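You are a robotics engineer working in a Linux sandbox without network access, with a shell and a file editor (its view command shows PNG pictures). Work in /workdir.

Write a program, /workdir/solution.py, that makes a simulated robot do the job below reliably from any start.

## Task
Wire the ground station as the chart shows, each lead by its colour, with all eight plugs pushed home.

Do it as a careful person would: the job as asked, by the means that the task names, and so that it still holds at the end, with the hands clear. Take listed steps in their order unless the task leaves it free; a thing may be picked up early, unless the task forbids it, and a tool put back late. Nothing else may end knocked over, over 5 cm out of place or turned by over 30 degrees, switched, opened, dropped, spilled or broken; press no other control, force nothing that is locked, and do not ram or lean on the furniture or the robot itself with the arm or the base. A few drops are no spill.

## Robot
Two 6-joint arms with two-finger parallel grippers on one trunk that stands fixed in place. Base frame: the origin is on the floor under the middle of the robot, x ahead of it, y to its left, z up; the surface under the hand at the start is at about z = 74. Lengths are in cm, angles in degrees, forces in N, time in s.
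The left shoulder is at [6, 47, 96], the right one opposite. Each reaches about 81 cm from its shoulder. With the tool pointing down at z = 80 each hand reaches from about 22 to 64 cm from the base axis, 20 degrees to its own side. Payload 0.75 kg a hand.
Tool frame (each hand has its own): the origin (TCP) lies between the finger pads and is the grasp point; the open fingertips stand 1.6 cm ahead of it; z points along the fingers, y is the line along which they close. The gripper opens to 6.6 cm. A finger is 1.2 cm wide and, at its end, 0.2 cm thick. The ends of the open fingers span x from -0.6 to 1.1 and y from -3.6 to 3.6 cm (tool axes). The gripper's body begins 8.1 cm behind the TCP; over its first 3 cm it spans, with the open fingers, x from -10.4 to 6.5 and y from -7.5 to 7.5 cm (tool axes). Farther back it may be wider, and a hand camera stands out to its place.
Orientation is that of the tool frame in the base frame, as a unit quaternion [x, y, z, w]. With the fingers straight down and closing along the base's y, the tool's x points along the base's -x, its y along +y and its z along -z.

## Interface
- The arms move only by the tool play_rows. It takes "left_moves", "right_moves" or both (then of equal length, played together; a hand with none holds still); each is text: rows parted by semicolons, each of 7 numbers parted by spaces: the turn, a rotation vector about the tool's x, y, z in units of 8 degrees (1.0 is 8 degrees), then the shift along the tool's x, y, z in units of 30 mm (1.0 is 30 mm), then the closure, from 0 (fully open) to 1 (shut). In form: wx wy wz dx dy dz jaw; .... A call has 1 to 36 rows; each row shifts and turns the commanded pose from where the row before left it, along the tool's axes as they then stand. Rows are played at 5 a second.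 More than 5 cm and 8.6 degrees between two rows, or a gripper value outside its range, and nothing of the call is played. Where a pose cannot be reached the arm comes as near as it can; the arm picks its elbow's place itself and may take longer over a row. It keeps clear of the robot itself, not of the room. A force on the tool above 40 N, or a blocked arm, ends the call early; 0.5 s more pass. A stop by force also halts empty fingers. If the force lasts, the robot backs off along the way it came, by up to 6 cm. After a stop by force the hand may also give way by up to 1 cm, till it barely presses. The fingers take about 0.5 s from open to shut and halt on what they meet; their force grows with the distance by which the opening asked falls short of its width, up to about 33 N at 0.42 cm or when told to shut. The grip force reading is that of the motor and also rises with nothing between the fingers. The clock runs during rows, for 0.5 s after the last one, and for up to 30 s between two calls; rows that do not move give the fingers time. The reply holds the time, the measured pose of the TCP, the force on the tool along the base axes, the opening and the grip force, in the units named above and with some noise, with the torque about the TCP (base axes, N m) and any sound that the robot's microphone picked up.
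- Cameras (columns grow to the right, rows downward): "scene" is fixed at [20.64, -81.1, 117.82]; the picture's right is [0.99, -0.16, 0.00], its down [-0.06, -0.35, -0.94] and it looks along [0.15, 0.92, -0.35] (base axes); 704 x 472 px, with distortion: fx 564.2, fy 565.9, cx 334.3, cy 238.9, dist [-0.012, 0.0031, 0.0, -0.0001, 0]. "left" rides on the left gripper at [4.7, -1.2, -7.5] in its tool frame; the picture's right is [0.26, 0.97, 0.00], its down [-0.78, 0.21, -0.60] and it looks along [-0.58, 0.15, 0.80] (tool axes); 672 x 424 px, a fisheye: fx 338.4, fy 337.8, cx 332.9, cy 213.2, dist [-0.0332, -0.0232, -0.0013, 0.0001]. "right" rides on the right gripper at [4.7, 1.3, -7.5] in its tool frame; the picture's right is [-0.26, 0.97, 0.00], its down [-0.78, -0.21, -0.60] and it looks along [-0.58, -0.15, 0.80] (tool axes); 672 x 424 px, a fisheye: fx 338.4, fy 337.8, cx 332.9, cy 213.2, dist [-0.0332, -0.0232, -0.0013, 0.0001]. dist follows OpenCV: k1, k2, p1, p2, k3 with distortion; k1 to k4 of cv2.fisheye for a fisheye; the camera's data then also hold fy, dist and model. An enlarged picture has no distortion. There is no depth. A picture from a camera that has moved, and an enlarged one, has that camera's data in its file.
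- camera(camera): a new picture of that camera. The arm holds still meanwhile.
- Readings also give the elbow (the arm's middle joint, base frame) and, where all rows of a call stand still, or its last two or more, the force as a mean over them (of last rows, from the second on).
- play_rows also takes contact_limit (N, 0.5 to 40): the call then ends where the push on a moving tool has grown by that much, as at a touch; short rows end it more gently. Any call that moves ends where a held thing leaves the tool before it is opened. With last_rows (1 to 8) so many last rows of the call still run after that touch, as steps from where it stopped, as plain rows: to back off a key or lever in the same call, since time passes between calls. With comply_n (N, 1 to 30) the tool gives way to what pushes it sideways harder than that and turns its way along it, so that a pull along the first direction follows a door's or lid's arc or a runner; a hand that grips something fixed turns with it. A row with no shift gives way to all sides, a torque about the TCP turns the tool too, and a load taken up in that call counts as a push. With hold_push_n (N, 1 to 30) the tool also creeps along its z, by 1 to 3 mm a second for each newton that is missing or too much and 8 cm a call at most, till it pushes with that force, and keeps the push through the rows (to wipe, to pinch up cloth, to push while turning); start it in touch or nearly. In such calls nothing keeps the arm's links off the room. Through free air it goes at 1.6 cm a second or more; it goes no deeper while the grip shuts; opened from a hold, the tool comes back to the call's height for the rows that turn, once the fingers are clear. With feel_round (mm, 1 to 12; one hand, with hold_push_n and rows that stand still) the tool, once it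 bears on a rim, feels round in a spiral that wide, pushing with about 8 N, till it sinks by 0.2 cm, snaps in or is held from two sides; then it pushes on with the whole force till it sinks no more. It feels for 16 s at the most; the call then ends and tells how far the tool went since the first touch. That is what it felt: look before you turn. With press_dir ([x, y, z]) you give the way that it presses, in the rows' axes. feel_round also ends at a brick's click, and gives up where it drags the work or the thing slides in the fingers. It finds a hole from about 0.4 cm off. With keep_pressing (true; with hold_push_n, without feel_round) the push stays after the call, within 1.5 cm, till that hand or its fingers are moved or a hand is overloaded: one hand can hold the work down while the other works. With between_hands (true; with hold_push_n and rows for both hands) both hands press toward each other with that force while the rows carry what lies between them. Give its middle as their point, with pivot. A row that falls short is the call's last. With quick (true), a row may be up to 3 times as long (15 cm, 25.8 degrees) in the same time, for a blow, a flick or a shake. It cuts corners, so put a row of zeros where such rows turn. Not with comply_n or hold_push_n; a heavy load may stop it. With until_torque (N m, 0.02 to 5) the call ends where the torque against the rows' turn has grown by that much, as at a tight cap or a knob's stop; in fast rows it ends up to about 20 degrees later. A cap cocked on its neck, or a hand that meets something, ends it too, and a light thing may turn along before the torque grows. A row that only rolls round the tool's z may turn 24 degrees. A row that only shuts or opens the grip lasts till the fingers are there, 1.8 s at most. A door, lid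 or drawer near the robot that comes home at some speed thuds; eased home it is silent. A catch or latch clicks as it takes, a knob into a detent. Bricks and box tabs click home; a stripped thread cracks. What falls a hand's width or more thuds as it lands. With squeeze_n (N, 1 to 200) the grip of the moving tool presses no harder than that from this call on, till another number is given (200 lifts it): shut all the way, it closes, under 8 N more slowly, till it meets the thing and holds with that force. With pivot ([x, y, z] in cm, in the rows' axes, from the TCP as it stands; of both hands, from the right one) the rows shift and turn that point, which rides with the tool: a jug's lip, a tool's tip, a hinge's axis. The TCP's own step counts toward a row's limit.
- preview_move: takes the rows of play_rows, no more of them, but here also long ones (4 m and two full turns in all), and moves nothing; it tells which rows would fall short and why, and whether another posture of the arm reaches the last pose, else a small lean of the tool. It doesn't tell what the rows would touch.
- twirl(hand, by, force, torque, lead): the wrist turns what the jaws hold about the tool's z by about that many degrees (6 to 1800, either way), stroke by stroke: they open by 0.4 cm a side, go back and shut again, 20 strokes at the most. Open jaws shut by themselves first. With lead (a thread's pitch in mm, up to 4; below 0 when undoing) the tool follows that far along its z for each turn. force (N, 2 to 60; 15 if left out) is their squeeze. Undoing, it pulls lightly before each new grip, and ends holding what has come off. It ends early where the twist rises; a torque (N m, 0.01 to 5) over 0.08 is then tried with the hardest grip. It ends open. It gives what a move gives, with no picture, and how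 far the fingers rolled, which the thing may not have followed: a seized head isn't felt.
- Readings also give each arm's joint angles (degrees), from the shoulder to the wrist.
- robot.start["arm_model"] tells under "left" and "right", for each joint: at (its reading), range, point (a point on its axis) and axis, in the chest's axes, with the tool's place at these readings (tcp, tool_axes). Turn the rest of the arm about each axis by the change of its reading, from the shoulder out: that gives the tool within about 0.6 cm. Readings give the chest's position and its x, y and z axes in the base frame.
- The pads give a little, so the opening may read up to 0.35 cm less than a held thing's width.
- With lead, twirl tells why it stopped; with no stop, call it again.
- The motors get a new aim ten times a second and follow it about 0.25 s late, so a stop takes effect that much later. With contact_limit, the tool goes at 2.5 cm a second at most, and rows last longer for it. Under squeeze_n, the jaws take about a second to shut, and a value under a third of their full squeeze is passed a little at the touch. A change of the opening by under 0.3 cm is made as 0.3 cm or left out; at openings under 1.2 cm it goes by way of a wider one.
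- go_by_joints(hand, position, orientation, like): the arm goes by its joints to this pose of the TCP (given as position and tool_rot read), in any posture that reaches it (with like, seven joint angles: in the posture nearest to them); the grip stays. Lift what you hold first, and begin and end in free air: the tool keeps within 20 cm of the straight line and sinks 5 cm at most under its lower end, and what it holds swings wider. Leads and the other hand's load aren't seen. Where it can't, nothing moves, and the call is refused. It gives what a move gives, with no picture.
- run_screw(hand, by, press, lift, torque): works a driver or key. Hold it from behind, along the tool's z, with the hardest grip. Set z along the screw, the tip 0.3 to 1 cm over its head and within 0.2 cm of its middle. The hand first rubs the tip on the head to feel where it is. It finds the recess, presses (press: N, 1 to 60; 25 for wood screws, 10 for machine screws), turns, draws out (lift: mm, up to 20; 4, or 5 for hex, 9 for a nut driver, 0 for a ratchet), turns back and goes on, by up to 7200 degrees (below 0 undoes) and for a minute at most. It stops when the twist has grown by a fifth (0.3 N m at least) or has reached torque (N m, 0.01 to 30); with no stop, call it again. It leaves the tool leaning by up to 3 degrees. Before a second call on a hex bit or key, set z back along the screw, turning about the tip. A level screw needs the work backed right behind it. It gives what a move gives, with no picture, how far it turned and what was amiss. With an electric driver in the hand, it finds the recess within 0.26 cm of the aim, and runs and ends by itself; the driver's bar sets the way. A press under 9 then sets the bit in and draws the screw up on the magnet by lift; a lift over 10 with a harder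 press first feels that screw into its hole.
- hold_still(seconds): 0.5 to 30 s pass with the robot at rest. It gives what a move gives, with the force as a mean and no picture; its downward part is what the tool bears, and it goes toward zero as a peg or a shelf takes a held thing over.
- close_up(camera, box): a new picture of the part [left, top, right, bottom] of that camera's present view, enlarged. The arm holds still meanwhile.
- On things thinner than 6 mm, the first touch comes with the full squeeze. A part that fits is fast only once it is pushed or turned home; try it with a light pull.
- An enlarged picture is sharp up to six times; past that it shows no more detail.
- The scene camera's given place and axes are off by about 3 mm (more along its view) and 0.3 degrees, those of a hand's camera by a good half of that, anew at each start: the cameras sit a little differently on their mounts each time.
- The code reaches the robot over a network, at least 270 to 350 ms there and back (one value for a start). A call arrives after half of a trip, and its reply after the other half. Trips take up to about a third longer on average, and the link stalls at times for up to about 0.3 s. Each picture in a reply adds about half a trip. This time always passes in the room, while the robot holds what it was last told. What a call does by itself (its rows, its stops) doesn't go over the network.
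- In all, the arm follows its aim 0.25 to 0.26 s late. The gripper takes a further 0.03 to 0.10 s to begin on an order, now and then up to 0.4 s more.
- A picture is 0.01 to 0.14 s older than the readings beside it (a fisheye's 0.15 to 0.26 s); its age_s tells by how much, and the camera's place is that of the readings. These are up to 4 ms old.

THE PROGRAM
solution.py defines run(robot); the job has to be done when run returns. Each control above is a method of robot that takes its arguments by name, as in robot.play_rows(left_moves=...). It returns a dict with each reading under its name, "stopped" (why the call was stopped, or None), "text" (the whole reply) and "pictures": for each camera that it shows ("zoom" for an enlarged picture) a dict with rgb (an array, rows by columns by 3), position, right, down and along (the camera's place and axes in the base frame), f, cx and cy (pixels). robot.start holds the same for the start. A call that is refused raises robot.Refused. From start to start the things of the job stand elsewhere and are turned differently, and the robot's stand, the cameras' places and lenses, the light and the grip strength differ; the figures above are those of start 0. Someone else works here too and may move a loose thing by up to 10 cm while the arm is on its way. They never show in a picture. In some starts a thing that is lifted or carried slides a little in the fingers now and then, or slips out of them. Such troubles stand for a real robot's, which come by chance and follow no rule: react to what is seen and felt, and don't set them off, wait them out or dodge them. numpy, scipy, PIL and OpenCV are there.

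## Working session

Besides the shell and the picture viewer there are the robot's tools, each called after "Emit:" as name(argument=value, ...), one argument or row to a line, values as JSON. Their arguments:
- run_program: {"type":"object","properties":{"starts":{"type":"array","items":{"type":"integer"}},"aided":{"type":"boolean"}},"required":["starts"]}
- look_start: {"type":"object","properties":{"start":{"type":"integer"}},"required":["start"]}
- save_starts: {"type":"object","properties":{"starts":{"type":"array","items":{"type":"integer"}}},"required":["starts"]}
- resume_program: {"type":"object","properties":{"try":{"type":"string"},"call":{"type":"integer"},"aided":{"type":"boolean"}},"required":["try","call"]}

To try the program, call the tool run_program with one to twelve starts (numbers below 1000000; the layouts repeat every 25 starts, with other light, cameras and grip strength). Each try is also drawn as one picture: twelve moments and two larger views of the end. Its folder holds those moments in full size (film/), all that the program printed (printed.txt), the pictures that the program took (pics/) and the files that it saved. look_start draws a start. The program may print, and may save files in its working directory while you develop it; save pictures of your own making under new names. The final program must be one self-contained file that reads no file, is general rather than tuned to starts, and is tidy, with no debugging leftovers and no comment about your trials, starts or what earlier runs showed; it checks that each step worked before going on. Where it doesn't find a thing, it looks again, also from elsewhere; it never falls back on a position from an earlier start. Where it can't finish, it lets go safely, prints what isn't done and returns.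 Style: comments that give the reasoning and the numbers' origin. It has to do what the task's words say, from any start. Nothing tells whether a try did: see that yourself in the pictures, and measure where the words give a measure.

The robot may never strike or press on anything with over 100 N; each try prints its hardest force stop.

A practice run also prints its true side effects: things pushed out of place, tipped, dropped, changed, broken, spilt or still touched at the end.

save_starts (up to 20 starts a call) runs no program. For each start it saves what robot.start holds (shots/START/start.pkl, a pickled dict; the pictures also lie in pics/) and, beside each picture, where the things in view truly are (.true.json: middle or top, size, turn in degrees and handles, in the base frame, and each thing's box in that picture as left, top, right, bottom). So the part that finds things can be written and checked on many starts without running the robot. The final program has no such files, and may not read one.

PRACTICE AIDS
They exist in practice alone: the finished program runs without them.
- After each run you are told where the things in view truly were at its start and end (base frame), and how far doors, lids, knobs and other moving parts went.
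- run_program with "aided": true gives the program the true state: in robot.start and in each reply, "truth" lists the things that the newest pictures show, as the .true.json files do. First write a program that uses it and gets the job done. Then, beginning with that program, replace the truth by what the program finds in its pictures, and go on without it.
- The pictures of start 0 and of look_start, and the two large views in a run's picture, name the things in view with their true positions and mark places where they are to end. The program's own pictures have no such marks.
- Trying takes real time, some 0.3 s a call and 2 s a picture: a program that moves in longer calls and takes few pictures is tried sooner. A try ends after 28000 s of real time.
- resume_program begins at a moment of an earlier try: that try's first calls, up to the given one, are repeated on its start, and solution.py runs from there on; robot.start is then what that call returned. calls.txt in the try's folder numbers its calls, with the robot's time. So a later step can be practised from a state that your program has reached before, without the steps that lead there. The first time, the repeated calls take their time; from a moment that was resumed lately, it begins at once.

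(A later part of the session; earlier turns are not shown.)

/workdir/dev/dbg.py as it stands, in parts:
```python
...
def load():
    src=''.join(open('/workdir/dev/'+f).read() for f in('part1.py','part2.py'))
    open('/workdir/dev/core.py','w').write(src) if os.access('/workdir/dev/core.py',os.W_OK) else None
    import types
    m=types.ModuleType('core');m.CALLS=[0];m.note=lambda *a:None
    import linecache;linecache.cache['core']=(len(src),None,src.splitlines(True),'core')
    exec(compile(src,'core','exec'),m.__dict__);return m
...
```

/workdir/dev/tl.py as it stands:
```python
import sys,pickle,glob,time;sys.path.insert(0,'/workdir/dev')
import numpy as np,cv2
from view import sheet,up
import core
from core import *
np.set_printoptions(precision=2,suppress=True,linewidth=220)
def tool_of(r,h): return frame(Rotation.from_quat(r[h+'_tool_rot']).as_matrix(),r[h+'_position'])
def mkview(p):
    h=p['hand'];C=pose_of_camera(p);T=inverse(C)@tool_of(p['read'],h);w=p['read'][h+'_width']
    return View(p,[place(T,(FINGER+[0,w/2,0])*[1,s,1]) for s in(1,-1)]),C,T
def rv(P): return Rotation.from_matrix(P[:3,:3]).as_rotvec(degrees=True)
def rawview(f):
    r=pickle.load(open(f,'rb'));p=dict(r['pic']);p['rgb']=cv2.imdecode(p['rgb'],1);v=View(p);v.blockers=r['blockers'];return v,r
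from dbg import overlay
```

View /workdir/pics/a.png

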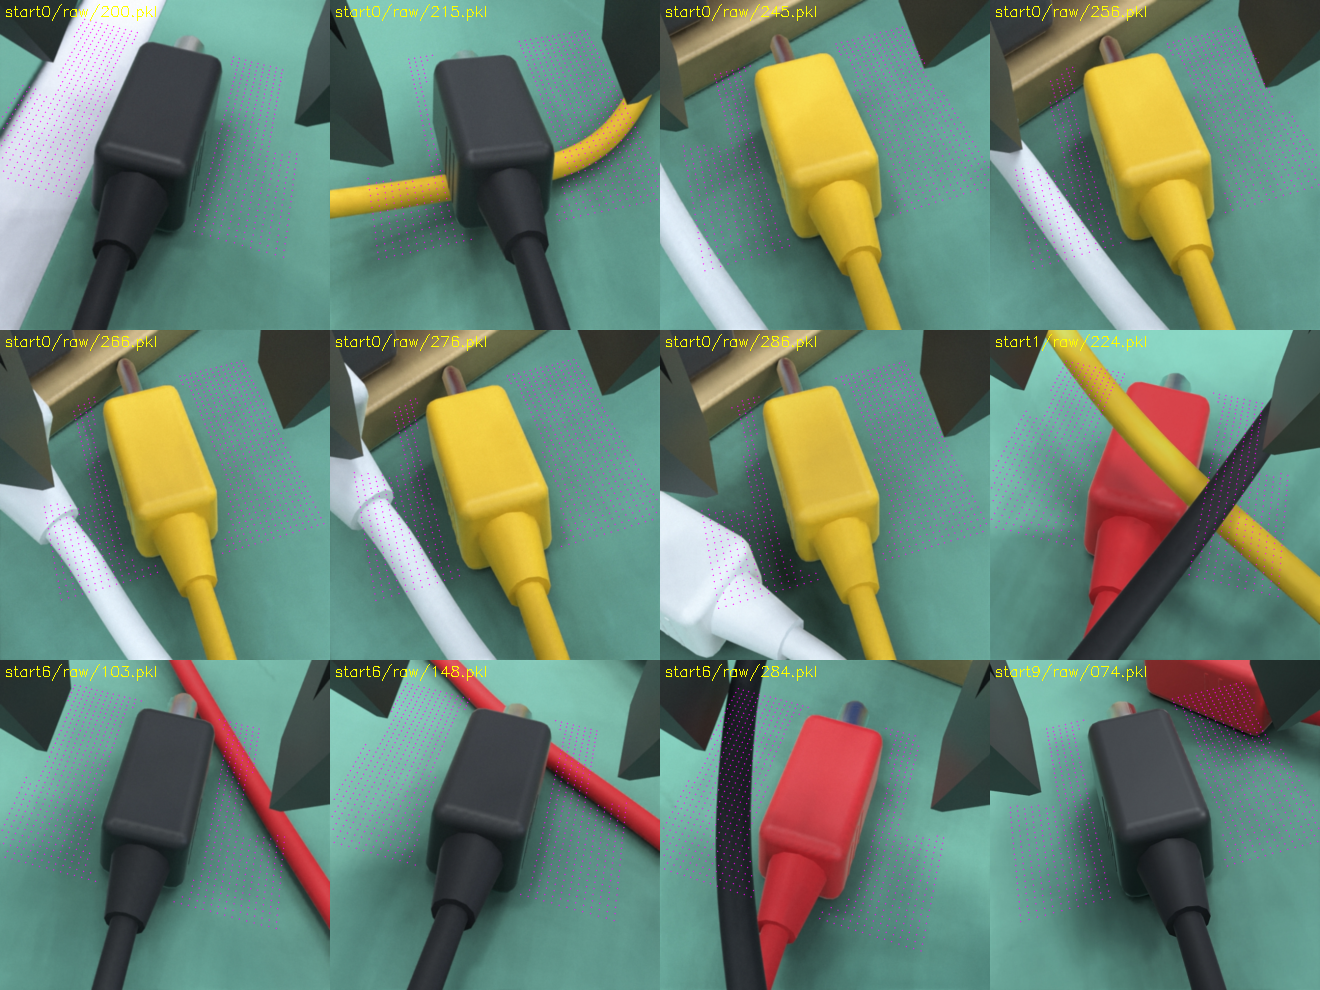

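```bash
cd /workdir/dev; cp part2.py part2_v3.py; cp part1.py part1_v3.py; cat fake.py; python - <<'E'
import pickle
p=pickle.load(open('plugposes.pkl','rb'));print(type(p),len(p));print(list(p.items())[0] if isinstance(p,dict) else p[0])
E
head -c 1200 ../shots/5/pics/000_scene.true.json; cat t_find.py | head -50
```

```text
"""dry run: perfect arm, stale pictures; catches plain errors"""
import sys;sys.path.insert(0,'/workdir/dev')
import dbg,pickle,numpy as np,time,json
m=dbg.load();m.note=print;m.SHOW=lambda *a:None
class R:Refused=Exception
old=pickle.load(open('/workdir/dev/stations.pkl','rb'))
for n in range(25):
    r=R();r.start=pickle.load(open(f'/workdir/shots/{n}/start.pkl','rb'));t=time.time();job=m.Job(r)
    st=m.inverse(job.arms[0].base)
    print(n,st[:2,3],round(m.heading(st),1),len(job.lookouts),round(time.time()-t,1),' '.join(''.join(a.side[0]+':'+','.join('%.0f'%job.socket_cost(a,g,s) for g in m.PLUGGING_GRIPS) for a in job.arms if job.socket_cost(a,m.PLUGGING_GRIPS[2],s)<99) for s in m.SOCKETS))
<class 'list'> 16
(9, 'yellow', array([[ 0.2471023 ,  0.96467145,  0.09137534,  0.50975316],
       [ 0.54846298, -0.21698058,  0.80753191, -5.30994567],
       [ 0.79882965, -0.149427  , -0.58270298, 12.47967301],
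       [ 0.        ,  0.        ,  0.        ,  1.        ]]))
{"time_s": 0.0, "things": [{"name": "power lead", "centre": [35.9, 3.4, 74.3], "corners": [[30.2, 7.2, 74.2], [29.0, 1.3, 74.2], [44.6, -1.3, 74.7], [45.4, 5.8, 74.7]], "top_z": 74.7, "box": [205, 279, 310, 328]}, {"name": "power plug", "centre": [47.7, 5.5, 74.7], "size": [1.4, 1.4, 4.4], "yaw": -97.0, "tilt": 90, "foot_top_z": [74.0, 75.4], "box": [295, 271, 319, 283]}, {"name": "power plug", "centre": [46.8, -1.6, 74.7], "size": [1.4, 1.4, 4.4], "yaw": -97.0, "tilt": 90, "foot_top_z": [74.0, 75.4], "box": [309, 293, 334, 307]}, {"name": "power lead", "centre": [26.5, 14.6, 74.3], "corners": [[20.3, 18.5, 74.2], [19.1, 13.5, 74.2], [34.7, 9.1, 74.7], [36.3, 16.1, 74.7]], "top_z": 74.7, "box": [131, 264, 232, 305]}, {"name": "power plug", "centre": [38.5, 15.6, 74.7], "size": [1.4, 1.4, 4.4], "yaw": -102.0, "tilt": 90, "foot_top_z": [74.0, 75.4], "box": [226, 258, 251, 269]}, {"name": "power plug", "centre": [37.0, 8.6, 74.7], "size": [1.4, 1.4, 4.4], "yaw": -102.0, "tilt": 90, "foot_top_z": [74.0, 75.4], "box": [231, 280, 258, 292]}, {"name": "video lead", "centre": [28.2, -2.0, 74.4], "corners": [[36.9, 2.6, 74.7], [21.4, 0.2, 74.3], [21.3, -4.8, 74.2], [37.7, -4.6, 74.7]], "topfrom tl import *
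ST=pickle.load(open('dev/stations.pkl','rb'));ims=[]
for d in sorted(glob.glob('runs/006_start*')):
    s=int(d.split('start')[1]);L=pickle.load(open(d+'/log.pkl','rb'));S=frame(turned('z',heading(ST[s])),[*ST[s][:2,3],74])
    for p in L:
        if p['tag']=='finger':continue
        v,C,T=mkview(p);t0=time.time()
        f=fit_station(v,inverse(C)@S,SOCKETS,3,1.0);cam=inverse(f.pose);X=S@cam
        print(s,end=" ")
        m=TableMap(v,cam,(-30,-36),(4,36))
        tr=[inverse(S)@frame(turned('z',t['yaw']+90),t['centre'])@frame(shift=[(0.8-t['size'][2]+3.4)/2,0,0]) for t in p['truth'] if 'plug' in t['name']]
        im=np.clip(m.rgb[...,::-1]*np.where(m.seen,1,0.3)[...,None],0,255).astype(np.uint8)
        for c in PINS:
            for sc,P in m.plugs(c):
                t=min(tr,key=lambda t:apart(t,P)) if tr else np.eye(4)
                print(f'{c[0]}{sc:.2f}'+(f'({apart(t,P):.1f},{turn_between(t,P)[2]:.0f})' if apart(t,P)<2 else '(X)'),end=' ')
                a,b=m.cells(place(P,[[0,0,0],[3,0,0]]))[:,::-1].astype(int);cv2.arrowedLine(im,tuple(a),tuple(b),(255,0,255),1)
        print(round(time.time()-t0,1));ims.append(im[::-1,::-1])
cv2.imwrite('pics/a.png',np.vstack([np.hstack(ims[i:i+2]) for i in (4,6,28,30)]))
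```

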